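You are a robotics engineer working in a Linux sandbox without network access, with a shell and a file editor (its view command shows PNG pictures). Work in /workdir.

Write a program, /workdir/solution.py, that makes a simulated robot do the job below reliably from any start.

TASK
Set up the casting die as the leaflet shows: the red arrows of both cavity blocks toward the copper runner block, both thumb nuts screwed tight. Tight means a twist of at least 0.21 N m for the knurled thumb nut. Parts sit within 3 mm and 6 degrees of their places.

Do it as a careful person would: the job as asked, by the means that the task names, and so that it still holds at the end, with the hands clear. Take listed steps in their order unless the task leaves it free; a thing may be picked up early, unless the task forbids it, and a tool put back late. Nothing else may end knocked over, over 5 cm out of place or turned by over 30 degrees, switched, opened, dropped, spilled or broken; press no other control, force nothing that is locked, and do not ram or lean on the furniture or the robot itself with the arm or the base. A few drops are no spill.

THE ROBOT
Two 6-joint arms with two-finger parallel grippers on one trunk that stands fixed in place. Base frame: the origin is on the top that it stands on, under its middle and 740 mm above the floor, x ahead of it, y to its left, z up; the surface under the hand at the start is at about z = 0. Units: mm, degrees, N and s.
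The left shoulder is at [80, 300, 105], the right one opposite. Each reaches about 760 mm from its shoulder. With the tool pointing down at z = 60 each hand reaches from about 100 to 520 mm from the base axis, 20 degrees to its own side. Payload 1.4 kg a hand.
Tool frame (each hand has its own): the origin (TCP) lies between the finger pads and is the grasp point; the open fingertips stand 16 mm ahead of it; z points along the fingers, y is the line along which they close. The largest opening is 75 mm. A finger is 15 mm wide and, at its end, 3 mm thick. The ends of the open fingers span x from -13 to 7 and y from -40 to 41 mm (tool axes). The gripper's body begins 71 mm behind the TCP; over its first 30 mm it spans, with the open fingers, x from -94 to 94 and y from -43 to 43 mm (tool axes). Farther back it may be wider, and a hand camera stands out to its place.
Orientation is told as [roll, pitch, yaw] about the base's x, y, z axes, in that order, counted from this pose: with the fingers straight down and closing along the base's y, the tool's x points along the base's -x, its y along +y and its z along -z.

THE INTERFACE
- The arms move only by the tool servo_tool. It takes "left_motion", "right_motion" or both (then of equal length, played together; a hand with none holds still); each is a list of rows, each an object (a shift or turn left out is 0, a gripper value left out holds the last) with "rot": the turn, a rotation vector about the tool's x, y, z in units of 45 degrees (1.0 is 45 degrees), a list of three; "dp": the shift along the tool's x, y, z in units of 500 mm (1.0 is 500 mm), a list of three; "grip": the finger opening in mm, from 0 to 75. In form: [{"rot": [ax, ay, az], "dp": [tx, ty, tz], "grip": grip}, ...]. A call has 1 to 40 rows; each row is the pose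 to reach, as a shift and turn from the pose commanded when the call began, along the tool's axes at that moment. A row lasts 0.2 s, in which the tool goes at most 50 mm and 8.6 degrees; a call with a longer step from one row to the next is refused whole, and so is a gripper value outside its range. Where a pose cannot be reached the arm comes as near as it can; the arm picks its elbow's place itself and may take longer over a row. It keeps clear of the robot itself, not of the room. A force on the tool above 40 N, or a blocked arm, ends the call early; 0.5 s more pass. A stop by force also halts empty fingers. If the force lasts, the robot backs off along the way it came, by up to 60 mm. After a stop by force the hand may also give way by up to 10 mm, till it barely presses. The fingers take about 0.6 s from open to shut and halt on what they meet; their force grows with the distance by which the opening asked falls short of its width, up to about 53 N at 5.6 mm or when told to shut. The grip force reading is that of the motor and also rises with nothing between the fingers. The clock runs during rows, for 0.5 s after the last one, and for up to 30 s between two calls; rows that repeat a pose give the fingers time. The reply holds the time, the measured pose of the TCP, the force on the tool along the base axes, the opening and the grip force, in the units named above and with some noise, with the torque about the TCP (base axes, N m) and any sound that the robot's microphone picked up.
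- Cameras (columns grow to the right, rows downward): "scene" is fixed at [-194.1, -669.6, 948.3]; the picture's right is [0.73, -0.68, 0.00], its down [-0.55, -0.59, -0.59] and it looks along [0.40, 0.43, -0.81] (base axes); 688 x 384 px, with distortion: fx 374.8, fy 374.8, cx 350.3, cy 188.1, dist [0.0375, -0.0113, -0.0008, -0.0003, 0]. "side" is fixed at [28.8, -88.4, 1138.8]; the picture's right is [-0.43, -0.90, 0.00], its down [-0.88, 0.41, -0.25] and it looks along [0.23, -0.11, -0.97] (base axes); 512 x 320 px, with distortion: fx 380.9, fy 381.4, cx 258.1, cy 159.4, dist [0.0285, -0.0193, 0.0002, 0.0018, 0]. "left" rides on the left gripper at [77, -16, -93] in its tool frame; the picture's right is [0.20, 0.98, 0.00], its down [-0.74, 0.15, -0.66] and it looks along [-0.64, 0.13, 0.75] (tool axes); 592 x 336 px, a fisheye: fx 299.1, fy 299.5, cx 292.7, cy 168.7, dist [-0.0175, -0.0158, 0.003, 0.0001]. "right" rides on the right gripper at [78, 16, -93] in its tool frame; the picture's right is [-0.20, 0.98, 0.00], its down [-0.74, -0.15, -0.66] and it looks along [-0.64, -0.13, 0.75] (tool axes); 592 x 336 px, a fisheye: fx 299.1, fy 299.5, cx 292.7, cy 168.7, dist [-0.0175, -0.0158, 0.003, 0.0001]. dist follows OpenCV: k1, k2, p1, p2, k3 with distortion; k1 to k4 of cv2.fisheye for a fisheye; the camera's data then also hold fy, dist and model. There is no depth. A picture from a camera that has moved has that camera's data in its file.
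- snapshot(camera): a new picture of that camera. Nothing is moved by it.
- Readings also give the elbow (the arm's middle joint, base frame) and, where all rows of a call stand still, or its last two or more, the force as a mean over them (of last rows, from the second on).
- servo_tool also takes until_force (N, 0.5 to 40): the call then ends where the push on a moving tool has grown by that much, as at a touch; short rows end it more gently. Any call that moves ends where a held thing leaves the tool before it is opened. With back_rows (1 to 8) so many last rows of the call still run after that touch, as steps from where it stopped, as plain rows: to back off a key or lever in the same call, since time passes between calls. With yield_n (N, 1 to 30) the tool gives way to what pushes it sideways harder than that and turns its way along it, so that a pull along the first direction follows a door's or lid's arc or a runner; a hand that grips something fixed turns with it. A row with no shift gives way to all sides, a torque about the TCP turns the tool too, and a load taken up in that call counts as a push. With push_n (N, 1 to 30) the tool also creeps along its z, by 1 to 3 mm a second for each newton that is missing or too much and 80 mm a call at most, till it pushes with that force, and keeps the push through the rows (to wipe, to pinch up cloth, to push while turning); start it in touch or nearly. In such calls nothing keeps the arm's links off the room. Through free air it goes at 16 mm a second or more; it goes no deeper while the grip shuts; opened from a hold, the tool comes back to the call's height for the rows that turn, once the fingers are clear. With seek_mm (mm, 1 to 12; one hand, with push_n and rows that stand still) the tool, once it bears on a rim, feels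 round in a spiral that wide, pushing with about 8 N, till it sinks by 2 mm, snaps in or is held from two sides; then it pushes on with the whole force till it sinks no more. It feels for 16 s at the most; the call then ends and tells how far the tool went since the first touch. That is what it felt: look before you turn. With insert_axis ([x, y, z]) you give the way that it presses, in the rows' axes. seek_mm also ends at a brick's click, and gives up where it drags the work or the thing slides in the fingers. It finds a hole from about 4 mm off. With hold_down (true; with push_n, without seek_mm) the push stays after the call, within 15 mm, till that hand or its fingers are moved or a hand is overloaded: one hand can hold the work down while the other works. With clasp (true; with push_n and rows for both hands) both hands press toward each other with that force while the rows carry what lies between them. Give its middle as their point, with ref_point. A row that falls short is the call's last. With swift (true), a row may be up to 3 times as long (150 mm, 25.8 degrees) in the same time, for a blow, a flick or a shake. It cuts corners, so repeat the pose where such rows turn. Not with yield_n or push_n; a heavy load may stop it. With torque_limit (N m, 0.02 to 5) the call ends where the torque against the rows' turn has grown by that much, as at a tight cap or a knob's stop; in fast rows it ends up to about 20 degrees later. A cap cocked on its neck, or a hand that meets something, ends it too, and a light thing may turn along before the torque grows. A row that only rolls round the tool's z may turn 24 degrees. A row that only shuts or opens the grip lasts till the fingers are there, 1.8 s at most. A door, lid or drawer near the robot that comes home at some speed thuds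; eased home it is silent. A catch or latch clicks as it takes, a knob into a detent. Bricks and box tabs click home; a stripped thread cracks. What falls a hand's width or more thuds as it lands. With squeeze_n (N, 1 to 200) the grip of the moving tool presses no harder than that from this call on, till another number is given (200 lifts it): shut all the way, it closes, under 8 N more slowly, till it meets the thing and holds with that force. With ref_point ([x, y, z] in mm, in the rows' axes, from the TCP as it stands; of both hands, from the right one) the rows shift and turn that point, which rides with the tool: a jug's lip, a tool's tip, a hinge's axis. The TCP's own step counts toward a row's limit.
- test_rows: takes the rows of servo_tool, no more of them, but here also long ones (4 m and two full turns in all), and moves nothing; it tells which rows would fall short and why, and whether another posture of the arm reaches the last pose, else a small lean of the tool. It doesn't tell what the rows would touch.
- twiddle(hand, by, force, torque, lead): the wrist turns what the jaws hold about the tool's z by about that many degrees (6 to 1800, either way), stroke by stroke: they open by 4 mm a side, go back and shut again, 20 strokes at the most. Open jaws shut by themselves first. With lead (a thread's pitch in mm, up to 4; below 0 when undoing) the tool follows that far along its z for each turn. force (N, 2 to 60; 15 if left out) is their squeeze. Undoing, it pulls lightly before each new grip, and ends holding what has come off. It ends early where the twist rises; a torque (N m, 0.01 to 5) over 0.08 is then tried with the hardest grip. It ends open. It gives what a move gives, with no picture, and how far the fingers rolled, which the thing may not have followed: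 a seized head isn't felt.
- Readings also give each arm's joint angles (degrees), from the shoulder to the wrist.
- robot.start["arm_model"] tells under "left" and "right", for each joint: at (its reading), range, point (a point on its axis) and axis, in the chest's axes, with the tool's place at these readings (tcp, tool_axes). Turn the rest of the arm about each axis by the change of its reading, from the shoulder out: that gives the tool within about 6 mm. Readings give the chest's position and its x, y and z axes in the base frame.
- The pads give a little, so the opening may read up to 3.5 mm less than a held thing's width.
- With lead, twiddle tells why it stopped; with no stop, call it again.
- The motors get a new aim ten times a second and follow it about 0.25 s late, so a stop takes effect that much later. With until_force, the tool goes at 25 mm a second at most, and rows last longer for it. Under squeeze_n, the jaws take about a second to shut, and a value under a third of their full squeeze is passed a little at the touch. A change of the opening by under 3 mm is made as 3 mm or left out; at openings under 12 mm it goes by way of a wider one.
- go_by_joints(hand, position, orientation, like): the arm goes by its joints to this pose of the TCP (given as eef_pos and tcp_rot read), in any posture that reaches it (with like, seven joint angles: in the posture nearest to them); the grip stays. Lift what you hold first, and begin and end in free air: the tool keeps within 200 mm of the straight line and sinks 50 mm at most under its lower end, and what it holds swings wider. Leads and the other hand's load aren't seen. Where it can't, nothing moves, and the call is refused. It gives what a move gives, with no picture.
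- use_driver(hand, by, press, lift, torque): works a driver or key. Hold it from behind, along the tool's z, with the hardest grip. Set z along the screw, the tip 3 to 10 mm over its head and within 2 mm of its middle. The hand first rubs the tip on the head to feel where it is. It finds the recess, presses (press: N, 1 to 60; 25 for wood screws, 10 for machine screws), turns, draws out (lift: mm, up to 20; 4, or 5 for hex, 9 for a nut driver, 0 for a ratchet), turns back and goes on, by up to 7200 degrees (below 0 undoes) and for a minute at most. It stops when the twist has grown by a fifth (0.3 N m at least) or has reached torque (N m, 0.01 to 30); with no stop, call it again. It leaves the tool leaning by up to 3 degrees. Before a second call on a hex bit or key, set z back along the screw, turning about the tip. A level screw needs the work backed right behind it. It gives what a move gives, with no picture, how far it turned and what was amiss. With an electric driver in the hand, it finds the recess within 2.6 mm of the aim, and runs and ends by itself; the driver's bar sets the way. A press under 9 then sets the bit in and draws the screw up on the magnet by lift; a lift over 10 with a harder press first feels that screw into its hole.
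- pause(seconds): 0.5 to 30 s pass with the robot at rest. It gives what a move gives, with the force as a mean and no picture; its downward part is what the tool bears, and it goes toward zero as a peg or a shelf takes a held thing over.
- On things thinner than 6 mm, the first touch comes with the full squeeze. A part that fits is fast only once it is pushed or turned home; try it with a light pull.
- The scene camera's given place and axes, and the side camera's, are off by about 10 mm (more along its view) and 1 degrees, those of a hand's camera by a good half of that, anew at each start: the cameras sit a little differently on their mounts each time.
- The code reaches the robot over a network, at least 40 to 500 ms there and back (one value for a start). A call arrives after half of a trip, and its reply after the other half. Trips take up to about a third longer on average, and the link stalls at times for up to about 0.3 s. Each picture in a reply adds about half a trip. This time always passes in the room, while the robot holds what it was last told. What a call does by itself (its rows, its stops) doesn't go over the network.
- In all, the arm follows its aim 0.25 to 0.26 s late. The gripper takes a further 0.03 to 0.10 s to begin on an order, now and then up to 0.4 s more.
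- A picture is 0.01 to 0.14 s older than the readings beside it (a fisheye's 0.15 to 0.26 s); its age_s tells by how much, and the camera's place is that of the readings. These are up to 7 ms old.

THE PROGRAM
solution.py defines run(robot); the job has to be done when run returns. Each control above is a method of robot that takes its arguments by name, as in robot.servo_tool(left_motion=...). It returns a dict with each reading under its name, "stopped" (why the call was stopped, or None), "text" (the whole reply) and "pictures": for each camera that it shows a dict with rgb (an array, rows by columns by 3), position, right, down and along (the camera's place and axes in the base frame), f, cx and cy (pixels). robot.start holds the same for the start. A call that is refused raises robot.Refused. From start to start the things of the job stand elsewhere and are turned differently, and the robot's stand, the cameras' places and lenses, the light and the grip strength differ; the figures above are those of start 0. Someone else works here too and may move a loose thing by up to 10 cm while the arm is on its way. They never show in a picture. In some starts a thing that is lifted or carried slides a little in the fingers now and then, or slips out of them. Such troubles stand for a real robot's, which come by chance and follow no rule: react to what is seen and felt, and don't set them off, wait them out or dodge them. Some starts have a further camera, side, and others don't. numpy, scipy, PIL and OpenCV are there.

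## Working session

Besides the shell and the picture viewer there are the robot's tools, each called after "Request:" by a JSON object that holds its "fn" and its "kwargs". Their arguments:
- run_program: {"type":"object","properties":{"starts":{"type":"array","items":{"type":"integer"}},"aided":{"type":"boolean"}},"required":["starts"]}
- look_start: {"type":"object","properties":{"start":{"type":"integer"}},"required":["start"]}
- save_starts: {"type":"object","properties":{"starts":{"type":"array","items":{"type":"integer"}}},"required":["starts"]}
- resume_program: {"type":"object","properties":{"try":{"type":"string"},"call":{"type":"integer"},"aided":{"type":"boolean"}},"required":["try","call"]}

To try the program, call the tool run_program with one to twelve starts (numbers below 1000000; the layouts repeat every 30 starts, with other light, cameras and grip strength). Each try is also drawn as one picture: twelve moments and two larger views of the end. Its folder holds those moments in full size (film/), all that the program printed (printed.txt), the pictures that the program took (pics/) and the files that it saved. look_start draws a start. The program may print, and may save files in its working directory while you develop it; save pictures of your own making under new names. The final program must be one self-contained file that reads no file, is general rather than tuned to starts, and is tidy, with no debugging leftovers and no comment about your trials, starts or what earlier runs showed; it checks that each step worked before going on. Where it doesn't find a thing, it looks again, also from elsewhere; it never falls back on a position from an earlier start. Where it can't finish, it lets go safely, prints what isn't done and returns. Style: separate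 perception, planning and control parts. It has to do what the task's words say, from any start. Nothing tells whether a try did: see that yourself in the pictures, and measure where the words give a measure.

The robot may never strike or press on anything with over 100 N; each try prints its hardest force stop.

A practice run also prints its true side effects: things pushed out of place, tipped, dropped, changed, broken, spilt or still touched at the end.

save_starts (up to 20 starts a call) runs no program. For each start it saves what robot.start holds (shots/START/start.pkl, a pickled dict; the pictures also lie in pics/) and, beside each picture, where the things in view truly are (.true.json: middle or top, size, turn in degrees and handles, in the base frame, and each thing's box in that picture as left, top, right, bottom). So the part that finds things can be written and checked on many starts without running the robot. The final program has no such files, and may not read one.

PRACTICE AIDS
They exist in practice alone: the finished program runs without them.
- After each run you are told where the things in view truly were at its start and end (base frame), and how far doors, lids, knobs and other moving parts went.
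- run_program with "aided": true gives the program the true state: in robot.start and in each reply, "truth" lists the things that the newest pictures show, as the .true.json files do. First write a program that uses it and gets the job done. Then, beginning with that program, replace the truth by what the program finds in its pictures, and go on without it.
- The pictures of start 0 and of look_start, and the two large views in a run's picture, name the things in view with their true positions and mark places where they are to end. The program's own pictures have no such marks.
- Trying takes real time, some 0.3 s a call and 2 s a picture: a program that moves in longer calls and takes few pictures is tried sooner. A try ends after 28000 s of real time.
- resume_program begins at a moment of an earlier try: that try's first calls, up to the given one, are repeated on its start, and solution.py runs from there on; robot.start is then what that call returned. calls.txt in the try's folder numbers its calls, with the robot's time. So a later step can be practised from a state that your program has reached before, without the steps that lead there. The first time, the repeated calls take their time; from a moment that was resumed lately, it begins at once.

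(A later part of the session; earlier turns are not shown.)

```bash
cd /workdir && cat src/22_shapes.py src/24_kinds.py src/30_picture.py
```

```text
# ======================================================================================
# Models: the parts and the hand
# ======================================================================================


class Shape:
    """Edges to match in pictures, and convex solids that hide edges and stand in the way."""

    def __init__(self):
        self.points, self.tangents = np.zeros((0, 3)), np.zeros((0, 3))
        self.flanks = np.zeros((0, 5))
        self.solids, self.pieces = [], []
        self.corners = np.zeros((0, 3))

    def line(self, start, end, spacing=2.5):
        start, end = np.array(start, float), np.array(end, float)
        count = max(2, round(length(end - start) / spacing))
        points = start + np.outer((np.arange(count) + 0.5) / count, end - start)
        self.points = np.vstack([self.points, points])
        self.tangents = np.vstack([self.tangents, np.tile((end - start) / length(end - start), (count, 1))])

    def loop(self, corners, spacing=2.5):
        for start, end in zip(corners, corners[1:] + corners[:1]):
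            self.line(start, end, spacing)

    def rectangle(self, x0, x1, half_width, z, spacing=2.5):
        self.loop([(x0, -half_width, z), (x1, -half_width, z), (x1, half_width, z), (x0, half_width, z)], spacing)

    def circle(self, radius, z, x=0.0, y=0.0):
        angles = np.linspace(0, 2 * np.pi, max(12, round(radius * 2.5)), endpoint=False)
        cos, sin, zero = np.cos(angles), np.sin(angles), np.zeros(len(angles))
        self.points = np.vstack([self.points, np.column_stack([x + radius * cos, y + radius * sin, zero + z])])
        self.tangents = np.vstack([self.tangents, np.column_stack([-sin, cos, zero])])

    def solid(self, corners):
        self.solids.append(np.unique(ConvexHull(corners).equations.round(5), axis=0))
        self.pieces.append(np.array(corners, float))
        self.corners = np.vstack([self.corners, corners])

    def box(self, x0, x1, y0, y1, z0, z1):
        self.solid(list(itertools.product((x0, x1), (y0, y1), (z0, z1))))

    def block(self, half_length, half_width, height, spacing=2.5):
        """The twelve edges of a block."""
        self.rectangle(-half_length, half_length, half_width, height, spacing)
        self.rectangle(-half_length, half_length, half_width, 0, spacing * 1.5)
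        for x, y in itertools.product((-half_length, half_length), (-half_width, half_width)):
            self.line((x, y, 0), (x, y, height), spacing)

    def frame(self, half_length, half_width, slot_length, slot_width, z0, z1):
        """The four solid walls round a slot."""
        for side in (1, -1):
            self.box(side * slot_length, side * half_length, -half_width, half_width, z0, z1)
            self.box(-half_length, half_length, side * slot_width, side * half_width, z0, z1)

    def drum(self, radius, z0, z1, x=0.0, y=0.0, top_radius=None):
        """A solid of revolution, whose outline in a picture depends on where it is seen from."""
        top_radius = top_radius or radius
        count = max(2, round((z1 - z0) / 3))
        for share in (np.arange(count) + 0.5) / count:
            flank = (x, y, z0 + (z1 - z0) * share, radius + (top_radius - radius) * share,
                     (top_radius - radius) / (z1 - z0))
            self.flanks = np.vstack([self.flanks, flank])
        self.solid([(*(r * heading(angle) + (x, y)), z)
                    for angle in range(0, 360, 24) for r, z in ((radius, z0), (top_radius, z1))])

    def edges(self, eye):
        """Points and directions of the edges and outlines that are in sight from `eye`."""
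        x, y, z, radius, slope = self.flanks.T
        toward = np.arctan2(eye[1] - y, eye[0] - x)
        aside = np.arccos(np.clip((radius + slope * (eye[2] - z)) / np.hypot(eye[0] - x, eye[1] - y), -1, 1))
        points, tangents = [self.points], [self.tangents]
        for angle in (toward + aside, toward - aside):
            cos, sin = np.cos(angle), np.sin(angle)
            points.append(np.column_stack([x + radius * cos, y + radius * sin, z]))
            tangents.append(np.column_stack([slope * cos, slope * sin, np.ones(len(z))]))
        points, tangents = np.vstack(points), np.vstack(tangents)
        seen = ~self.hides(points, eye)
        return points[seen], tangents[seen]

    def hides(self, points, eye, grown=-0.15):
        hidden = np.zeros(len(points), bool)
        for planes in self.solids:
            outside = points @ planes[:, :3].T + planes[:, 3] - grown
            rate = (eye - points) @ planes[:, :3].T
            crossing = -outside / np.where(np.abs(rate) < 1e-9, 1e-9, rate)
            enters = np.where(rate < 0, crossing, 0).max(axis=1).clip(0)
            leaves = np.where(rate >= 0, crossing, 1).min(axis=1).clip(None, 1)
            hidden |= enters < leaves
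        return hidden

    def distance(self, points):
        """A lower bound of each point's distance from the solids; below 0 inside."""
        return np.min([(points @ planes[:, :3].T + planes[:, 3]).max(axis=1) for planes in self.solids], axis=0)


STUD_X, STUD_TOP, PILLAR_X = 97.0, 90.0, 120.0
STAND_HOLES, STAND_FLOOR = (-85.0, -35.0, 35.0, 85.0), 4.0


def bolster_shape():
    shape = Shape()
    shape.block(135, 45, 22, spacing=5)
    shape.rectangle(-84.85, 84.85, 25.4, 22, spacing=4)
    shape.rectangle(-14.45, 14.45, 25.4, 10, spacing=5)
    shape.frame(135, 45, 84.85, 25.4, 0, 22)
    shape.box(-135, 135, -45, 45, 0, 10)
    for side in (1, -1):
        shape.rectangle(side * 14.45, side * 84.85, 25.4, 16, spacing=5)
        shape.box(side * 14.45, side * 84.85, -45, 45, 0, 16)
        shape.circle(5.3, 22, x=side * PILLAR_X)
        shape.drum(3.9, 22, STUD_TOP - 1, x=side * STUD_X)
    return shape


def stand_shape():
    shape = Shape()
    shape.block(110, 26, 22, spacing=5)
    shape.box(-110, 110, -26, 26, 0, 22)
    return shape


def plate_shape():
    shape = Shape()
    shape.block(132, 26, 12, spacing=5)
    shape.box(-132, 132, -26, 26, 0, 12)
    shape.circle(8.2, 12)
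    for side in (1, -1):
        shape.circle(5.3, 12, x=side * PILLAR_X)
        shape.circle(4.8, 12, x=side * STUD_X)
    return shape


def copper_shape():
    shape = Shape()
    shape.block(14, 25, 38)
    shape.circle(4.6, 38)
    shape.box(-14, 14, -25, 25, 0, 38)
    return shape


ARROW_SPOTS = np.array([[28.0, 16.5, 20.0], [28.0, -16.5, 20.0]])


def cavity_shape():
    shape = Shape()
    shape.block(34.9, 24.7, 20)
    shape.rectangle(-19, 19, 8, 17.8)
    shape.frame(34.9, 24.7, 19, 8, 0, 17.8)
    shape.frame(34.9, 24.7, 33, 22.5, 0, 20)
    shape.box(-34.9, 34.9, -24.7, 24.7, 0, 12)
    return shape


def core_shape():
    shape = Shape()
    shape.rectangle(-18.7, 18.7, 7.7, 0)
    shape.rectangle(-18.7, 18.7, 7.7, 17.5)
    shape.rectangle(-17.2, 17.2, 6.2, 19)
    for x, y in itertools.product((-18.7, 18.7), (-7.7, 7.7)):
        shape.line((x, y, 0), (x, y, 17.5))
    shape.solid([(sx * x, sy * y, z) for sx in (1, -1) for sy in (1, -1)
                 for x, y, z in ((18.7, 7.7, 0), (18.7, 7.7, 17.5), (17.2, 6.2, 19))])
    return shape


def cover_shape():
    shape = Shape()
    shape.block(34.55, 24.9, 12)
    shape.rectangle(-19.2, 19.2, 8.2, 12)
    shape.rectangle(-19.2, 19.2, 8.2, 0)
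    shape.frame(34.55, 24.9, 19.2, 8.2, 0, 12)
    return shape


def turned_shape(steps, bore):
    """A round part from its steps (radius, foot, top, radius at the top) and the radius of its mouth."""
    shape = Shape()
    for radius, z0, z1, top_radius in steps:
        shape.drum(radius, z0, z1, top_radius=top_radius)
    for radius, z in {(r, z) for r0, z0, z1, r1 in steps for r, z in ((r0, z0), (r1, z1))}:
        shape.circle(radius, z)
    if bore:
        shape.circle(bore, steps[-1][2])
    return shape


FINGERTIP = 15.7
FINGER_BACK = np.array([[6.67, 2.88, 15.36], [6.81, 7.55, -11.87], [6.91, 25.95, -56.09]])
FINGER_PAD = np.array([[6.58, 0.05, 15.75], [-4.35, -0.04, 15.6], [-17.18, 0.02, 1.8], [-72.06, 3.55, -59.98]])


def finger_shape(gap, eye):
    """The two fingers in the tool's frame, with the edges of their outlines as seen from `eye`."""
    shape = Shape()
    for side in (1, -1):
        back, pad = ((points + (0, gap / 2, 0)) * (1, side, 1) for points in (FINGER_BACK, FINGER_PAD))
        outline = [*back[::-1], *(pad if side * eye[1] < gap / 2 - 4 else pad[:1])]
        for start, end in zip(outline, outline[1:]):
            shape.line(start + (end - start) * 0.05, end - (end - start) * 0.05, spacing=4)
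        for corners in ([(6.7, 3, FINGERTIP), (-4.4, 3, FINGERTIP), (6.8, 7.6, -12), (-30, 7.6, -12)],
                        [(6.8, 7.6, -12), (-30, 7.6, -12), (7, 27, -55), (7, 27, -70), (-80, 27, -70)]):
            corners = np.vstack([corners, np.array(corners) * (1, 0, 1)])
            shape.solid((corners + (0, gap / 2, 0)) * (1, side, 1))
    shape.box(-94, 20, -70, 70, -101, -68)
    return shape
@dataclass(eq=False)
class Kind:
    """A sort of thing on the bench. Its frame is at the middle of its foot, x along the die."""
    name: str
    shape: Shape
    count: int
    colour: str
    size: tuple
    period: float                # the turn about z after which it looks the same; 0 if it is round
    grip_height: float = 0.0     # where the pads take it, above its foot
    bite: float = 0.0            # how far the fingertips reach past that point
    closings: tuple = (0,)       # the turns of the hand in which it can be taken; 0 closes along its y
    rests: tuple = ((0, 0),)     # the tilts about y and x in which it may lie

    @property
    def round(self):
        return self.period == 0

    @property
    def middle(self):
        return np.array([0, 0, self.size[2] / 2])

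    def equivalents(self, pose):
        """The poses that look the same as this one."""
        return [pose @ turn(z=angle) for angle in np.arange(0, 360, self.period or 15)]

    def resting(self, rest, x, y, yaw, floor=0.0):
        """Its pose when it lies in one of its rests (tilts about y and x), its middle over x, y."""
        attitude = turn(z=yaw) @ turn(y=rest[0]) @ turn(x=rest[1]) @ shift(*-self.middle)
        return shift(x, y, floor - apply(attitude, self.shape.corners)[:, 2].min()) @ attitude


BOLSTER = Kind("bolster", bolster_shape(), 1, "grey", (270, 90, 22), 180)
STAND = Kind("pin stand", stand_shape(), 1, "brown", (220, 52, 22), 180)
PLATE = Kind("clamp plate", plate_shape(), 1, "blue", (264, 52, 12), 180, 7.5, 4.5)
COPPER = Kind("copper runner block", copper_shape(), 1, "copper", (28, 50, 38), 180, 29, 9, (0, 90))
CAVITY = Kind("cavity block", cavity_shape(), 2, "pale", (69.8, 49.4, 20), 360, 14.5, 5, (0, 180))
CORE = Kind("slot core", core_shape(), 2, "brass", (37.4, 15.4, 19), 180, 13.5, 4, (0, 90))
COVER = Kind("cover block", cover_shape(), 2, "dark", (69.1, 49.8, 12), 180, 7.5, 4)
PILLAR = Kind("guide pillar", turned_shape([(5, 0, 61, 5)], 0), 2, "pale", (10, 10, 62), 0, 52, 8)
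BUSH = Kind("sprue bush", turned_shape([(7, 0, 12, 7), (13.9, 12, 24, 13.9)], 9.5), 1, "brass",
            (27.8, 27.8, 24), 0, 18.5, 3.5, rests=((0, 0), (90, 0), (60, 0)))
CONE = Kind("pouring cone", turned_shape([(8.3, 0, 12, 8.3), (20.7, 20.7, 36, 20.7)], 17.2), 1, "pale",
            (41.4, 41.4, 36), 0, 29, 7, rests=((0, 0), (90, 0), (59, 0)))
WASHER = Kind("thick washer", turned_shape([(9.2, 0, 12, 9.2)], 4.6), 2, "pale", (18.4, 18.4, 12), 0, 7.5, 4)
NUT = Kind("thumb nut", turned_shape([(9, 0, 4.4, 9), (14.5, 4.4, 14, 14.5)], 4.6), 2, "brass",
           (29, 29, 14), 0, 9, 5.5)

LANDMARKS = (BOLSTER, PLATE, STAND)
LOOSE = (COPPER, CAVITY, CORE, COVER, BUSH, CONE, WASHER, NUT)
# ======================================================================================
# Perception: pictures
# ======================================================================================


class Picture:
    """A picture of a hand's fisheye camera, with the arm's posture when it was taken."""

    def __init__(self, data, side, posture, gap):
        self.side, self.posture, self.gap = side, posture, gap
        self.focal, self.centre = np.array([data["f"], data["fy"]]), np.array([data["cx"], data["cy"]])
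        self.lens = data["dist"]
        self.rgb = data["rgb"].astype(np.float32)
        self.height, self.width = self.rgb.shape[:2]
        self.light = (self.rgb / 255) ** 2.2
        self.tone = cv2.GaussianBlur(np.sqrt(self.rgb + 10) * 20, (0, 0), 0.6)
        self.rim = np.ones((self.height, self.width), np.uint8)
        cv2.circle(self.rim, tuple(self.centre.astype(int).tolist()), 298, 0, -1)
        self.rim[:3] = self.rim[-3:] = self.rim[:, :3] = self.rim[:, -3:] = 1
        self.blind = self.rim > 0

    def bend(self, angle):
        square = np.minimum(angle * angle, 2.2)
        return 1 + square * (self.lens[0] + square * (self.lens[1] + square * (self.lens[2] + square * self.lens[3])))

    def project(self, points):
        aside = np.hypot(points[..., 0], points[..., 1]) + 1e-9
        angle = np.arctan2(aside, points[..., 2])
        return points[..., :2] * (angle * self.bend(angle) / aside)[..., None] * self.focal + self.centre

    def rays(self, pixels):
        offsets = (np.asarray(pixels, float) - self.centre) / self.focal
        angle = bent = np.linalg.norm(offsets, axis=-1) + 1e-9
        for _ in range(6):
            angle = bent / self.bend(angle)
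        return np.concatenate([offsets * (np.sin(angle) / bent)[..., None], np.cos(angle)[..., None]], axis=-1)

    def sample(self, image, pixels, method=cv2.INTER_LINEAR):
        return cv2.remap(image, pixels.astype(np.float32), None, method, borderMode=cv2.BORDER_REPLICATE)

    def lookup(self, image, pixels):
        columns, rows = np.moveaxis(np.round(pixels).astype(int), -1, 0)
        return image[rows.clip(0, self.height - 1), columns.clip(0, self.width - 1)]

    def shows(self, pixels):
        return ~self.lookup(self.blind, pixels)

    def silhouette(self, shape, view):
        """The pixels that a shape covers."""
        mask = np.zeros_like(self.rim)
        for corners in shape.pieces:
            points = apply(view, corners)
            rays = points[:, :2] / np.maximum(points[:, 2:], 5)
            outline = points[ConvexHull(rays).vertices]
            shares = np.linspace(0, 1, 8, endpoint=False)[None, :, None]
            outline = outline[:, None] * (1 - shares) + np.roll(outline, -1, axis=0)[:, None] * shares
            cv2.fillPoly(mask, [np.round(self.project(outline.reshape(-1, 3)) * 8).astype(np.int32)], 1, shift=3)
        return mask

    def colours(self, grey):
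        """Masks of the colours, told against the bench's wood; `grey` marks pixels known to be grey."""
        red, green, blue = np.moveaxis(np.log(cv2.GaussianBlur(self.rgb, (0, 0), 0.8) + 6), -1, 0)
        warmth, tint = red - blue, green - (red + blue) / 2
        neutral = np.median(warmth[grey])
        wood = ~self.blind & (np.abs(warmth - neutral - 0.35) < 0.17) & (green > 4.3)
        if wood.sum() < 500:
            wood = ~self.blind
        warmth, tint, light = (channel - np.median(channel[wood]) for channel in (warmth, tint, green))
        cool, warm = warmth < -0.15, warmth > 0.22
        grey = cool & (warmth > -0.8)
        masks = {
            "wood": ~cool & ~warm & (np.abs(tint) < 0.04) & (light > -0.9) & (light < 0.45),
            "blue": warmth < -0.8,
            "grey": grey,
            "pale": grey & (light > -0.55),
            "dark": (cool | (light < -1.0)) & ~warm & (light < -0.3) & (warmth > -0.95),
            "brown": ~cool & (tint < -0.04) & (light < -0.3) & (warmth < 0.45),
            "copper": warm & (tint < 0.1 * warmth),
            "brass": warm & (tint > 0.1 * warmth),
            "red": (tint < -0.12) & (warmth > 0),
        }
        glint = (self.rgb[..., 0] > 225) & (light > 0.3)
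        for metal in ("brass", "copper"):
            masks[metal] = grown_into(masks[metal], glint | (~cool & (tint > 0.04) & (metal == "brass")))
        return {name: mask & ~self.blind for name, mask in masks.items()}


def grown_into(mask, more):
    """The mask with those patches of `more` that touch it."""
    _, labels = cv2.connectedComponents(cv2.dilate((mask | more).astype(np.uint8), np.ones((3, 3))))
    return np.isin(labels, np.unique(labels[mask])) & (cv2.morphologyEx(
        (mask | more).astype(np.uint8), cv2.MORPH_CLOSE, np.ones((3, 3))) > 0)
```

```bash
cd /workdir && cat src/32_match.py src/34_world.py
```

```text
# ======================================================================================
# Perception: matching a shape to a picture's edges
# ======================================================================================


@dataclass
class Match:
    """A shape's pose in the camera's frame, and how well the picture bears it out."""
    view: np.ndarray
    information: np.ndarray
    pull: np.ndarray
    support: float
    seen: float
    count: int


class Edges:
    """The edges of a shape that a picture shows, and how they move with the shape's pose."""

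    def __init__(self, picture, shape, view, blockers):
        self.picture = picture
        points, tangents = shape.edges(inverse(view)[:3, 3])
        total = len(points)
        seen = picture.shows(picture.project(apply(view, points)))
        for other, other_view in blockers:
            if seen.any():
                relative = apply(inverse(other_view) @ view, points[seen])
                seen[seen] = ~other.hides(relative, inverse(other_view)[:3, 3], grown=-0.3)
        points, tangents = points[seen], tangents[seen]
        self.count, self.seen = len(points), len(points) / max(total, 1)
        self.pixels = picture.project(apply(view, points))
        slopes = np.stack([picture.project(apply(view, points + step)) - self.pixels for step in np.eye(3) * 0.1], 2) * 10
        along = np.einsum("nij,nj->ni", slopes, tangents)
        stretch = np.linalg.norm(along, axis=1) + 1e-9
        self.along = along / stretch[:, None]
        self.across = self.along[:, ::-1] * (1, -1)
        gradient = np.einsum("ni,nij->nj", self.across, slopes)
        self.jacobian = np.hstack([gradient, np.cross(points, gradient) * RAD])
        self.worth = np.clip(stretch * 2.5 / 4, 0, 1)

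    def profiles(self, image, steps, offsets=0.0):
        across = (np.reshape(offsets, (-1, 1)) + steps)[..., None] * self.across[:, None]
        return sum(self.picture.sample(image, (self.pixels + k * self.along)[:, None] + across, cv2.INTER_CUBIC)
                   for k in (-1, 0, 1)) / 3

    def strengths(self, reach):
        """How much each place across each edge looks like an edge, in half pixels."""
        steps = np.arange(-np.ceil(reach) - 1, np.ceil(reach) + 1.25, 0.5)
        profile = self.profiles(self.picture.tone, steps)
        contrast = np.linalg.norm(profile[:, 2:] - profile[:, :-2], axis=2) / 3 ** 0.5
        peaks = (contrast[:, 1:-1] >= contrast[:, 2:]) & (contrast[:, 1:-1] > contrast[:, :-2])
        return steps[2:-2], np.where(peaks, contrast[:, 1:-1] ** 2 / (contrast[:, 1:-1] ** 2 + 6.0 ** 2), 0)

    def nearest(self, reach):
        """The offset and the strength of the likeliest edge; it is centred in linear light."""
        steps, strengths = self.strengths(reach)
        best = (strengths * np.exp(-0.5 * (steps / (0.6 * reach)) ** 2)).argmax(axis=1)
        offsets, fine = steps[best], np.arange(-2.5, 2.75, 0.5)
        profile = self.profiles(self.picture.light, fine, offsets)
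        rise = profile[:, 2:] - profile[:, :-2]
        rise = np.maximum((rise * rise[:, 4:5]).sum(axis=2), 0) ** 2
        centre = np.zeros(self.count)
        for _ in range(3):
            weights = rise * np.exp(-0.5 * ((fine[1:-1] - centre[:, None]) / 1.3) ** 2)
            centre = weights @ fine[1:-1] / (weights.sum(axis=1) + 1e-20)
        return offsets + centre, strengths[np.arange(self.count), best]

    def spread(self, covariance):
        """How many pixels the edges may be off."""
        return np.sqrt(np.percentile(np.einsum("ni,ij,nj->n", self.jacobian, covariance, self.jacobian), 90))

    def search(self, covariance, most=24.0):
        """The twist that lays the most edges on edges, by narrowing down a cloud of guesses."""
        random = np.random.default_rng(0)
        reach = min(most, 3 * self.spread(covariance) + 2)
        steps, strengths = self.strengths(reach)
        root, stiffness = np.linalg.cholesky(covariance), np.linalg.inv(covariance)
        guesses = random.normal(size=(1200, 6)) @ root.T
        for tolerance in np.geomspace(max(reach / 5, 1.0), 0.7, 5):
            near = np.exp(-0.5 * ((steps[:, None] - steps) / tolerance) ** 2)
            scores = np.pad((strengths[:, :, None] * near.astype(np.float32)).max(axis=1), ((0, 0), (1, 1)))
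            places = np.round((guesses @ self.jacobian.T - steps[0]) * 2 + 1).astype(int).clip(0, len(steps) + 1)
            merit = scores[np.arange(self.count), places] @ self.worth / self.worth.sum()
            merit -= 0.004 * np.einsum("ni,ij,nj->n", guesses, stiffness, guesses)
            best = guesses[np.argsort(-merit)[:50]]
            scatter = np.linalg.cholesky(0.5 * np.cov(best.T) + 1e-4 * covariance)
            guesses = np.vstack([best, np.repeat(best, 15, axis=0) + random.normal(size=(750, 6)) @ scatter.T])
        return best[0]


def match_shape(picture, shape, expected, covariance, blockers=(), start=None, within=None):
    """Fits a shape that is expected at a pose in the camera's frame; None if too little of it shows.

    With `start` no search is needed; `within` says that the outline is right to so many pixels.
    """
    covariance = covariance + np.eye(6) * 1e-4
    view = expected if start is None else start
    edges = Edges(picture, shape, view, blockers)
    if edges.count < 12:
        return None
    stiffness = np.linalg.inv(covariance)
    doubt = covariance
    if within:
        doubt = np.linalg.inv(stiffness + edges.jacobian.T @ edges.jacobian / edges.count / within ** 2)
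    if start is None and edges.spread(doubt) > 0.9:
        view = view @ from_twist(edges.search(doubt))
    for reach in (3.0, 2.0, 2.0):
        edges = Edges(picture, shape, view, blockers)
        if edges.count < 12:
            return None
        offsets, strengths = edges.nearest(reach)
        prior, step = to_twist(inverse(view) @ expected), np.zeros(6)
        for _ in range(4):
            misfit = offsets - edges.jacobian @ step
            weights = edges.worth * strengths / (1 + (misfit / (reach / 4)) ** 2) ** 2
            weights = weights / 0.7 ** 2 / (1 + weights.sum() / 150)
            information = edges.jacobian.T @ (edges.jacobian * weights[:, None])
            pull = edges.jacobian.T @ (weights * offsets)
            step = np.linalg.solve(information + stiffness, pull + stiffness @ prior)
        view = view @ from_twist(step)
    support = (strengths * np.exp(-0.5 * (misfit / 0.7) ** 2)) @ edges.worth / edges.worth.sum()
    return Match(view, information, pull - information @ step, support, edges.seen, edges.count)
# ======================================================================================
# Perception: the filter
# ======================================================================================

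SIDES = ("left", "right")
FRICTION_LAG = np.array([0.35, 0.95, 1.0, 0.6, 0.65, 0.6])

# What keeps an arm's true pose from its readings: (mean, standard deviation) of six numbers each.
ARM_ERRORS = {
    "offset": (0, [2, 1, 1, 2, 2, 2.5]),
    "base": (0, [2, 2, 3, 0.7, 0.7, 1]),
    "mount": (0, [3.5, 3.5, 8, 0.4, 0.4, 0.4]),
    "backlash": ([-0.13, -0.02, 0, -0.03, -0.16, -0.25], [0.04, 0.02, 0.02, 0.04, 0.05, 0.08]),
    "sag": ([0, 0.8, 0.5, 4, 4, 4], [0.01, 0.5, 0.5, 2, 2, 2]),
    "play": (0, [0.06, 0.03, 0.03, 0.07, 0.09, 0.13]),
}
ON_BENCH = np.array([10, 10, 0.1, 0.1, 0.1, 6])
IN_STAND = np.array([0.7, 0.7, 0.3, 1.2, 1.2, 0.1])


def doubt_about(kind, pose, deviation, axes=None):
    """The covariance of a pose that may shift along and turn about given axes through the thing's middle."""
    frame = np.eye(4) if axes is None else axes.copy()
    frame[:3, 3] = apply(pose, kind.middle)
    spread = adjoint(inverse(pose) @ frame) * deviation
    return spread @ spread.T


class Body:
    """A thing whose pose is followed. It rests on the bench (no parent), on a body or in a hand (a side)."""

    def __init__(self, kind, slot):
        self.kind, self.slot = kind, slot
        self.parent, self.origin = None, np.eye(4)
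        self.fitted = False
        self.seen_by = set()

    def known_to(self, side):
        return side in self.seen_by


class World:
    """A Kalman filter over the errors of both arms and the poses of all bodies."""

    def __init__(self, chains, mounts):
        self.chains, self.mounts = chains, mounts
        self.mean, self.covariance = np.zeros(0), np.zeros((0, 0))
        self.errors = {side: {name: self.allot(*prior) for name, prior in ARM_ERRORS.items()} for side in SIDES}
        self.postures = {}
        self.bodies = []
        self.fingers = {side: Body(None, self.allot(0, 0.3)) for side in SIDES}
        for side, fingers in self.fingers.items():
            fingers.parent = side

    def allot(self, mean, deviation):
        slot = slice(len(self.mean), len(self.mean) + 6)
        self.mean, self.covariance = np.pad(self.mean, (0, 6)), np.pad(self.covariance, (0, 6))
        self.reset(slot, mean, np.diag(np.ones(6) * np.square(deviation)))
        return slot

    def reset(self, slot, mean, covariance):
        self.mean[slot] = mean
        self.covariance[slot] = self.covariance[:, slot] = 0
        self.covariance[slot, slot] = covariance

    def add(self, kind, pose, parent=None, deviation=ON_BENCH):
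        body = Body(kind, self.allot(0, 1))
        self.bodies.append(body)
        self.put(body, pose, parent, deviation)
        return body

    def put(self, body, pose, parent=None, deviation=ON_BENCH, axes=None):
        """Starts a body afresh at a pose in the base frame; `deviation` is along the base's axes or `axes`."""
        body.parent, body.origin = parent, inverse(self.frame(parent)[0]) @ pose
        self.reset(body.slot, 0, doubt_about(body.kind, pose, deviation, axes))

    def of_kind(self, kind):
        return [body for body in self.bodies if body.kind is kind]

    def set_posture(self, side, joints, lag):
        """Tells where an arm is now. The play in its joints is partly kept over a short move."""
        if side in self.postures:
            kept = np.exp(-np.abs(joints - self.postures[side][0]) / 1.5)
            slot, scale = self.errors[side]["play"], np.ones(len(self.mean))
            scale[slot] = kept
            self.mean *= scale
            self.covariance *= np.outer(scale, scale)
            self.covariance[slot, slot] += np.diag((1 - kept ** 2) * np.square(ARM_ERRORS["play"][1]))
        self.postures[side] = (np.array(joints), np.clip(lag / FRICTION_LAG, -1, 1))

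    def true_forward(self, side, joints, lag=0.0):
        """The tool's true pose at these readings, and the twists of the joints."""
        return self.tool_at(side, joints, lag)[:2]

    def tool_at(self, side, joints, lag):
        chain, errors = self.chains[side], {name: self.mean[slot] for name, slot in self.errors[side].items()}
        pose, twists = chain.forward(joints)
        x, y, _ = apply(pose, (-30, 0, -90))
        levers = -(twists[2] / RAD + twists[3] * y - twists[4] * x) / 1000
        pose, twists = chain.forward(joints + errors["offset"] + errors["backlash"] * lag + errors["sag"] * levers
                                     + errors["play"])
        base = shift(*chain.foot) @ from_twist(errors["base"]) @ shift(*-chain.foot)
        return base @ pose, adjoint(base) @ twists, levers

    def frame(self, owner):
        """The pose of the bench, a hand or a body, and its twists for a change of each number in the filter."""
        slopes = np.zeros((6, len(self.mean)))
        if owner is None:
            return np.eye(4), slopes
        if owner in SIDES:
            (joints, lag), slots = self.postures[owner], self.errors[owner]
            pose, twists, levers = self.tool_at(owner, joints, lag)
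            slopes[:, slots["offset"]] = slopes[:, slots["play"]] = twists
            slopes[:, slots["backlash"]], slopes[:, slots["sag"]] = twists * lag, twists * levers
            slopes[:, slots["base"]] = adjoint(shift(*self.chains[owner].foot))
            return pose, slopes
        pose, slopes = self.frame(owner.parent)
        return self.chained(pose @ owner.origin, slopes, owner.slot)

    def chained(self, pose, slopes, slot):
        moved = pose @ from_twist(self.mean[slot])
        pivot = pose.copy()
        pivot[:3, 3] = moved[:3, 3]
        slopes[:, slot] = adjoint(pivot)
        return moved, slopes

    def pose(self, owner):
        return self.frame(owner)[0]

    def camera(self, side):
        pose, slopes = self.frame(side)
        return self.chained(pose @ self.mounts[side], slopes, self.errors[side]["mount"])

    def view(self, side, body):
        """A body's pose in a camera's frame, and its slopes in the body's own frame."""
        (camera, camera_slopes), (pose, slopes) = self.camera(side), self.frame(body)
        return inverse(camera) @ pose, adjoint(inverse(pose)) @ (slopes - camera_slopes)

    def expect(self, side, body):
        view, slopes = self.view(side, body)
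        return view, slopes @ self.covariance @ slopes.T

    def expect_at(self, side, kind, pose):
        """Like `expect`, for a thing that is not followed yet."""
        camera, slopes = self.camera(side)
        slopes = adjoint(inverse(pose)) @ slopes
        return inverse(camera) @ pose, slopes @ self.covariance @ slopes.T + doubt_about(kind, pose, ON_BENCH)

    def absorb(self, side, body, match):
        """Takes a match in, as an iterated Kalman step."""
        before = self.mean.copy()
        body.seen_by.add(side)
        for _ in range(3):
            view, slopes = self.view(side, body)
            shared = self.covariance @ slopes.T
            gain = shared @ np.linalg.inv(np.eye(6) + match.information @ slopes @ shared)
            misfit = to_twist(inverse(match.view) @ view) + slopes @ (before - self.mean)
            self.mean = before + gain @ (match.pull - match.information @ misfit)
        self.covariance -= gain @ match.information @ shared.T
        self.covariance = (self.covariance + self.covariance.T) / 2

    def loosen(self, factor):
        """Forgets some of what was learnt, so that new pictures count for more."""
        self.covariance *= factor
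```

```bash
cd /workdir && cat src/36_finder.py src/38_eyes.py src/39_bench.py src/60_arm.py
```

```text
# ======================================================================================
# Perception: finding things that are not followed yet
# ======================================================================================


@dataclass
class Sighting:
    kind: Kind
    rest: tuple
    pose: np.ndarray
    score: float
    picture: Picture
    match: Match

    @property
    def middle(self):
        return apply(self.pose, self.kind.middle)


def on_level(camera, rays, z):
    """Where rays given in the camera's frame meet a level plane."""
    rays = rays @ camera[:3, :3].T
    return camera[:2, 3] + rays[..., :2] * ((z - camera[2, 3]) / np.minimum(rays[..., 2], -0.05))[..., None]


def patches(mask, least=25):
    """The outlines of a mask's connected patches."""
    mask = cv2.morphologyEx(mask.astype(np.uint8), cv2.MORPH_CLOSE, np.ones((3, 3)))
    contours, _ = cv2.findContours(cv2.morphologyEx(mask, cv2.MORPH_OPEN, np.ones((2, 2))),
                                   cv2.RETR_EXTERNAL, cv2.CHAIN_APPROX_NONE)
    return [contour for contour in contours if cv2.contourArea(contour) >= least]


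def shadow_of(kind, pose, eye, level):
    """The outline that a thing throws on a level plane as seen from `eye`."""
    corners = apply(pose, kind.shape.corners[kind.shape.corners[:, 2] <= kind.size[2] + 0.1])
    points = eye[:2] + (corners[:, :2] - eye[:2]) * ((level - eye[2]) / (corners[:, 2:] - eye[2]))
    return cv2.convexHull(points.astype(np.float32))[:, 0]


def place_outline(picture, camera, colours, patch, kind, rest, floor):
    """Slides and turns a thing's outline over a patch of its colour: the best pose and its score, or None."""
    eye, level = camera[:3, 3], floor + kind.size[2] / 2
    border = on_level(camera, picture.rays(patch[:, 0]), level)
    middle = (border.min(axis=0) + border.max(axis=0)) / 2
    area = cv2.contourArea(shadow_of(kind, kind.resting(rest, *middle, 0, floor), eye, level))
    if length(middle - eye[:2]) > 2.2 * (eye[2] - level) or not 0.3 < cv2.contourArea(border.astype(np.float32)) / area < 3.5:
        return None

    cell = area ** 0.5 / 18
    reach = int((length(kind.size) * 0.5 + kind.size[2] * 0.6) / cell) + 4
    low, high = border.min(axis=0) - reach * cell, border.max(axis=0) + reach * cell
    grid = np.stack(np.meshgrid(*(np.arange(a, b, cell) for a, b in zip(low, high)), [level]), axis=-1)[:, :, 0]
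    pixels = picture.project(apply(inverse(camera), grid))
    filled = cv2.drawContours(colours[kind.colour].astype(np.uint8), [patch], 0, 1, -1) > 0
    inside = picture.sample(np.select([filled, colours["wood"], picture.blind], [1, -1, 0], -0.2).astype(np.float32), pixels)
    outside = picture.sample(np.select([filled, colours["wood"], picture.blind], [-1, 1, 0], 0.5).astype(np.float32), pixels)

    upright = rest == (0, 0)
    yaws = [0.0] if kind.round and upright else np.arange(0, 360 if kind.round else 180, 4 if kind in LANDMARKS else 12)
    best = (0.0, None)
    for yaw in yaws:
        outline = (shadow_of(kind, kind.resting(rest, *middle, yaw, floor), eye, level) - middle) / cell + reach
        core = cv2.fillConvexPoly(np.zeros((2 * reach + 1,) * 2, np.float32), (outline * 16 + 0.5).astype(np.int32), 1, shift=4)
        ring = cv2.dilate(core, np.ones((7, 7))) - core
        scores = (cv2.matchTemplate(inside, core / core.sum(), cv2.TM_CCORR)
                  + cv2.matchTemplate(outside, ring / max(ring.sum(), 1), cv2.TM_CCORR)) / 2
        _, score, _, place = cv2.minMaxLoc(scores)
        if score > best[0]:
            best = (score, kind.resting(rest, *(low + (np.array(place) + reach) * cell), yaw, floor))
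    return best if best[0] > 0.4 else None
# ======================================================================================
# Perception: keeping the world up to date
# ======================================================================================


def backed(sightings):
    """Each sighting with its score raised by the best two that agree with it from other pictures."""
    for sighting in sightings:
        others = sorted((other.score for other in sightings
                         if other.kind is sighting.kind and other.rest == sighting.rest and other.picture is not sighting.picture
                         and length(other.middle - sighting.middle) < 9), reverse=True)
        yield sighting, sighting.score + 0.25 * sum(others[:2])


class Eyes:
    """Reads pictures into the world."""

    def __init__(self, world):
        self.world = world

    def enter(self, picture):
        """Sets the world to the picture's posture and blinds the pixels that the fingers cover."""
        world, side = self.world, picture.side
        world.set_posture(side, *picture.posture)
        view = world.view(side, world.fingers[side])[0]
        fingers = picture.silhouette(finger_shape(picture.gap, inverse(view)[:3, 3]), view)
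        picture.blind = (cv2.dilate(fingers, np.ones((5, 5))) | picture.rim) > 0
        picture.grey = (cv2.erode(fingers, np.ones((9, 9))) > picture.rim)

    def find_fingers(self, picture):
        """Learns from the fingers' outlines how the camera sits on the hand."""
        world, side = self.world, picture.side
        world.set_posture(side, *picture.posture)
        picture.blind = picture.rim > 0
        picture.blind[285:] = True
        view, covariance = world.expect(side, world.fingers[side])
        shape = finger_shape(picture.gap, inverse(view)[:3, 3])
        shape.solids = []
        start = view
        for scale in (1.0, 0.2):
            start = start @ from_twist(Edges(picture, shape, start, ()).search(covariance * scale, 45))
        return match_shape(picture, shape, view, covariance, start=start)

    def blockers(self, picture, view, kind, body=None):
        """The followed bodies that may hide a part of a thing, with their poses in the camera's frame."""
        camera = inverse(self.world.camera(picture.side)[0])
        middle, found = apply(view, kind.middle), []
        for other in self.world.bodies:
            other_view = camera @ self.world.pose(other)
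            centre = apply(other_view, other.kind.middle)
            share = np.clip(centre @ middle / (middle @ middle), 0, 1)
            if other is not body and length(centre - share * middle) < (length(kind.size) + length(other.kind.size)) / 2:
                found.append((other.kind.shape, other_view))
        return found

    def match(self, picture, body):
        view, covariance = self.world.expect(picture.side, body)
        middle = apply(view, body.kind.middle)
        if middle[2] < 0.3 * length(middle) or length(middle) > 520:
            return None
        return match_shape(picture, body.kind.shape, view, covariance, self.blockers(picture, view, body.kind, body))

    def follow(self, picture, bodies):
        """Takes in where the picture shows these bodies; returns the good matches."""
        found = {}
        for body in bodies:
            match = self.match(picture, body)
            if match and match.support > 0.5 and match.seen > 0.25:
                self.world.absorb(picture.side, body, match)
                found[body] = match
        return found

    def sight(self, picture, kinds):
        """Everything in the picture that may be a thing of these kinds."""
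        camera, colours = self.world.camera(picture.side)[0], picture.colours(picture.grey)
        sightings = []
        for kind in kinds:
            for patch, rest in itertools.product(patches(colours[kind.colour]), kind.rests):
                floor = self.floor_under(picture, camera, patch, kind)
                placed = place_outline(picture, camera, colours, patch, kind, rest, floor)
                if placed:
                    view, covariance = self.world.expect_at(picture.side, kind, placed[1])
                    match = match_shape(picture, kind.shape, view, covariance, within=4 if kind in LANDMARKS else 2)
                    if match:
                        sightings.append(Sighting(kind, rest, placed[1], placed[0] * match.support, picture, match))
        return sightings

    def floor_under(self, picture, camera, patch, kind):
        """The height of what a thing stands on: the bench, or the plate if that still lies there."""
        for plate in self.world.of_kind(PLATE):
            if kind in LOOSE and plate.parent is None:
                z = PLATE.size[2] + kind.size[2] * 0.6
                spot = on_level(camera, picture.rays(patch[:, 0].mean(axis=0)), z)
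                if np.all(np.abs(apply(inverse(self.world.pose(plate)), (*spot, z))[:2]) < np.array(PLATE.size[:2]) / 2):
                    return PLATE.size[2]
        return 0.0

    def take_landmarks(self, picture):
        """Starts following the big things that the picture shows; they also reveal the arm's errors."""
        world = self.world
        self.follow(picture, [body for body in world.bodies if body.kind in LANDMARKS and body.known_to(picture.side)])
        wanted = [kind for kind in LANDMARKS if not any(body.known_to(picture.side) for body in world.of_kind(kind))]
        for sighting in sorted(self.sight(picture, wanted), key=lambda sighting: -sighting.score):
            if sighting.kind in wanted and sighting.match.support > 0.55 and sighting.match.seen > 0.55:
                wanted.remove(sighting.kind)
                body = (world.of_kind(sighting.kind) or [world.add(sighting.kind, sighting.pose)])[0]
                self.confirm(body, sighting)

    def confirm(self, body, sighting):
        """Takes a sighting in as one of this body, which may be followed half a turn round."""
        match = sighting.match
        if not body.kind.round and abs(wrap(yaw_of(sighting.pose) - yaw_of(self.world.pose(body)))) > 90:
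            flip = adjoint(turn(z=180))
            match = replace(match, view=match.view @ turn(z=180), information=flip.T @ match.information @ flip,
                            pull=flip.T @ match.pull)
        self.world.absorb(sighting.picture.side, body, match)

    def take_loose(self, pictures, kinds):
        """Adds the missing bodies of these kinds that the pictures show best."""
        world, sightings = self.world, []
        for picture in pictures:
            self.enter(picture)
            sightings += [sighting for sighting in self.sight(picture, kinds) if not self.on_robot(sighting.middle)]
        for sighting, backing in sorted(backed(sightings), key=lambda pair: -pair[1]):
            if backing > 0.42 and len(world.of_kind(sighting.kind)) < sighting.kind.count and self.vacant(sighting):
                self.enter(sighting.picture)
                self.confirm(world.add(sighting.kind, sighting.pose), sighting)

    def on_robot(self, point):
        return length(point[:2]) < 55 or any(chain.radius(point) < 55 for chain in self.world.chains.values())

    def vacant(self, sighting, but=None):
        """Whether no followed body is where this thing was sighted."""
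        for body in self.world.bodies:
            local = apply(inverse(self.world.pose(body)), sighting.middle)
            room = 0 if body.kind is PLATE else min(sighting.kind.size[:2]) * 0.3
            if body is not but and ConvexHull(body.kind.shape.corners[:, :2]).equations.dot((*local[:2], 1)).max() < room \
                    and local[2] < body.kind.size[2] + 2 + 3 * room:
                return False
        return True

    def take_pillars(self, pictures):
        """Looks into each hole of the stand for the pillars that are still missing."""
        world = self.world
        for stand in world.of_kind(STAND):
            spots = [world.pose(stand) @ shift(x, 0, STAND_FLOOR) for x in STAND_HOLES]
            supports = [[] for _ in spots]
            for picture in pictures:
                self.enter(picture)
                view, covariance = world.expect(picture.side, stand)
                for x, support in zip(STAND_HOLES, supports):
                    spot = shift(x, 0, STAND_FLOOR)
                    carry = adjoint(inverse(spot))
                    doubt = carry @ covariance @ carry.T + doubt_about(PILLAR, spot, IN_STAND)
                    match = match_shape(picture, PILLAR.shape, view @ spot, doubt, [(STAND.shape, view)])
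                    if match and match.seen > 0.5 and length(match.view[:3, 3]) < 420:
                        support.append(match.support)
            scores = [np.sum(support) / (len(support) + 0.3) for support in supports]
            for index in np.argsort(scores)[::-1]:
                taken = any(length((world.pose(body) - spots[index])[:3, 3]) < 20 for body in world.of_kind(PILLAR))
                if scores[index] > 0.42 and not taken and len(world.of_kind(PILLAR)) < PILLAR.count:
                    world.add(PILLAR, spots[index], stand, IN_STAND)

    def arrows_ahead(self, picture, body):
        """Above 0 if a cavity block's red arrows are at the end where they are expected, below 0 if at the other."""
        view = self.world.view(picture.side, body)[0]
        redness = cv2.GaussianBlur(np.log((picture.rgb[..., 0] + 6) / (picture.rgb[..., 1] + 6)), (0, 0), 1.0)
        plain = np.median(picture.lookup(redness, picture.project(apply(view, CAVITY.shape.points * (0.8, 0.8, 0) + (0, 0, 20)))))
        vote = 0
        for end in (1, -1):
            pixels = picture.project(apply(view, ARROW_SPOTS * (end, 1, 1)))
            red = (picture.lookup(redness, pixels) - plain > 0.15)[picture.shows(pixels)]
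            vote += end * (2 * red.sum() - len(red))
        return vote
class Bench:
    """A map of where the bench's wood shows, and of where something stands that is not followed."""

    CELL = 10.0

    def __init__(self):
        self.xs, self.ys = np.arange(-250, 850, self.CELL), np.arange(-1100, 1100, self.CELL)
        self.cells = np.stack(np.meshgrid(self.xs, self.ys, [0.0], indexing="ij"), axis=-1)[:, :, 0]
        self.wood = np.zeros(self.cells.shape[:2], bool)
        self.other = np.zeros_like(self.wood)
        self.heights = np.zeros(self.wood.shape)
        self.ahead, self.right, self.left = 450.0, -400.0, 400.0

    def take(self, picture, world):
        camera = inverse(world.camera(picture.side)[0])
        covered = picture.blind.astype(np.uint8)
        for body in world.bodies:
            view = camera @ world.pose(body)
            if view[2, 3] > 0.3 * length(view[:3, 3]):
                covered |= picture.silhouette(body.kind.shape, view)
        covered = cv2.dilate(covered, np.ones((7, 7))) > 0
        wood = cv2.medianBlur(picture.colours(picture.grey)["wood"].astype(np.uint8), 5) > 0
        points = apply(camera, self.cells)
        pixels = picture.project(points)
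        seen = (np.linalg.norm(points, axis=2) < 620) & ~picture.lookup(covered, pixels)
        self.wood |= seen & picture.lookup(wood, pixels)
        self.other |= seen & ~picture.lookup(wood, pixels)
        self.update(world)

    def update(self, world):
        top = cv2.morphologyEx(self.wood.astype(np.uint8), cv2.MORPH_OPEN, np.ones((3, 3))) > 0
        if top.any():
            x, y, _ = self.cells[top].T
            self.ahead, self.right, self.left = np.percentile(x, 99.5), min(np.percentile(y, 0.3), -400), max(np.percentile(y, 99.7), 400)
        clutter = self.other & ~self.wood
        for foot, reach in [(chain.foot, (60, 125)) for chain in world.chains.values()] + [(np.zeros(3), (70, 70))]:
            clutter &= np.any(np.abs(self.cells - foot)[..., :2] > reach, axis=2)
        clutter[self.xs < 100] = False
        clutter = cv2.morphologyEx(clutter.astype(np.uint8), cv2.MORPH_OPEN, np.ones((2, 2)))
        depth = cv2.distanceTransform(clutter, cv2.DIST_L2, 3) * self.CELL
        self.heights = np.where(clutter, np.minimum(10 + 2.2 * depth, 330), 0)

    def index(self, points):
        return tuple(np.round((points[..., axis] - values[0]) / self.CELL).astype(int).clip(0, len(values) - 1)
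                     for axis, values in enumerate((self.xs, self.ys)))

    def room(self, points):
        """How far points are from the walls behind and beside the bench, and from unknown things on it."""
        heights = self.heights[self.index(points)]
        over = np.where(heights > 0, points[:, 2] - heights, np.inf)
        return min(over.min(), self.ahead - points[:, 0].max() + 10, points[:, 1].min() - self.right + 10,
                   self.left - points[:, 1].max() + 10)

    def bare(self, radius):
        """The places round which the wood shows for so far."""
        wood = cv2.morphologyEx(self.wood.astype(np.uint8), cv2.MORPH_CLOSE, np.ones((2, 2)))
        return self.cells[cv2.distanceTransform(wood, cv2.DIST_L2, 3) * self.CELL > radius]
# ======================================================================================
# Control: one arm
# ======================================================================================

OPEN = 75.0


class Arm:
    """Plays joint paths through servo_tool and keeps track of what was commanded."""

    def __init__(self, robot, side):
        self.robot, self.side = robot, side
        self.outward = 1 if side == "left" else -1
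        self.chain = Chain(robot.start, side)
        self.read(robot.start)
        self.aim = self.joints.copy()

    def read(self, reply):
        """Takes in a reply. The joint angles and the tool's pose are rounded, so both are used."""
        joints = np.array(reply[f"{self.side}_joint angles"])[MOVING_JOINTS]
        self.reading = shift(*reply[f"{self.side}_eef_pos"])
        self.reading[:3, :3] = Rotation.from_euler("xyz", reply[f"{self.side}_tcp_rot"], degrees=True).as_matrix()
        self.reading = self.reading @ TOOL_DOWN
        pose, twists = self.chain.forward(joints)
        weights = np.array([0.5, 0.5, 0.5, 1, 1, 1])
        design = np.vstack([adjoint(inverse(pose)) @ twists * weights[:, None], np.eye(6)])
        misfit = np.concatenate([to_twist(inverse(pose) @ self.reading) * weights, np.zeros(6)])
        self.joints = joints + np.linalg.lstsq(design, misfit, rcond=None)[0]
        self.gap = reply[f"{self.side}_finger_gap"]
        self.force = np.array(reply[f"{self.side}_contact_force"])
        self.reply = reply

    def jump(self, joints):
        """Goes by go_by_joints, after which the commanded pose is known again."""
        target = self.chain.pose(joints)
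        angles = Rotation.from_matrix((target @ TOOL_DOWN)[:3, :3]).as_euler("xyz", degrees=True)
        self.read(self.robot.go_by_joints(hand=self.side, position=target[:3, 3].tolist(), orientation=angles.tolist(),
                                          like=np.insert(joints, 2, 0.0).tolist()))
        self.aim = np.array(joints)

    def rows(self, path, grip=None):
        start = inverse(self.chain.pose(self.aim))
        twists = [to_twist(start @ self.chain.pose(joints)) for joints in path]
        extra = {} if grip is None else {"grip": float(np.clip(grip, 0, OPEN))}
        return [{"dp": (twist[:3] / 500).tolist(), "rot": (twist[3:] / 45).tolist(), **extra} for twist in twists]

    def play(self, path, grip=None, **options):
        for first in range(0, len(path), 40):
            piece = path[first:first + 40]
            self.read(self.robot.servo_tool(**{f"{self.side}_motion": self.rows(piece, grip)}, **options))
            self.aim = np.array(piece[-1])

    def steps(self, start, end, stride=40.0):
        """The straight way between two postures, in steps that fit into a row."""
        for count in itertools.count(1):
            path = np.linspace(start, end, count + 1)
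            poses = [self.chain.pose(joints) for joints in path]
            twists = np.array([to_twist(inverse(a) @ b) for a, b in zip(poses, poses[1:])])
            if np.linalg.norm(twists[:, :3], axis=1).max() < stride and np.linalg.norm(twists[:, 3:], axis=1).max() < 8:
                return list(path[1:])
```

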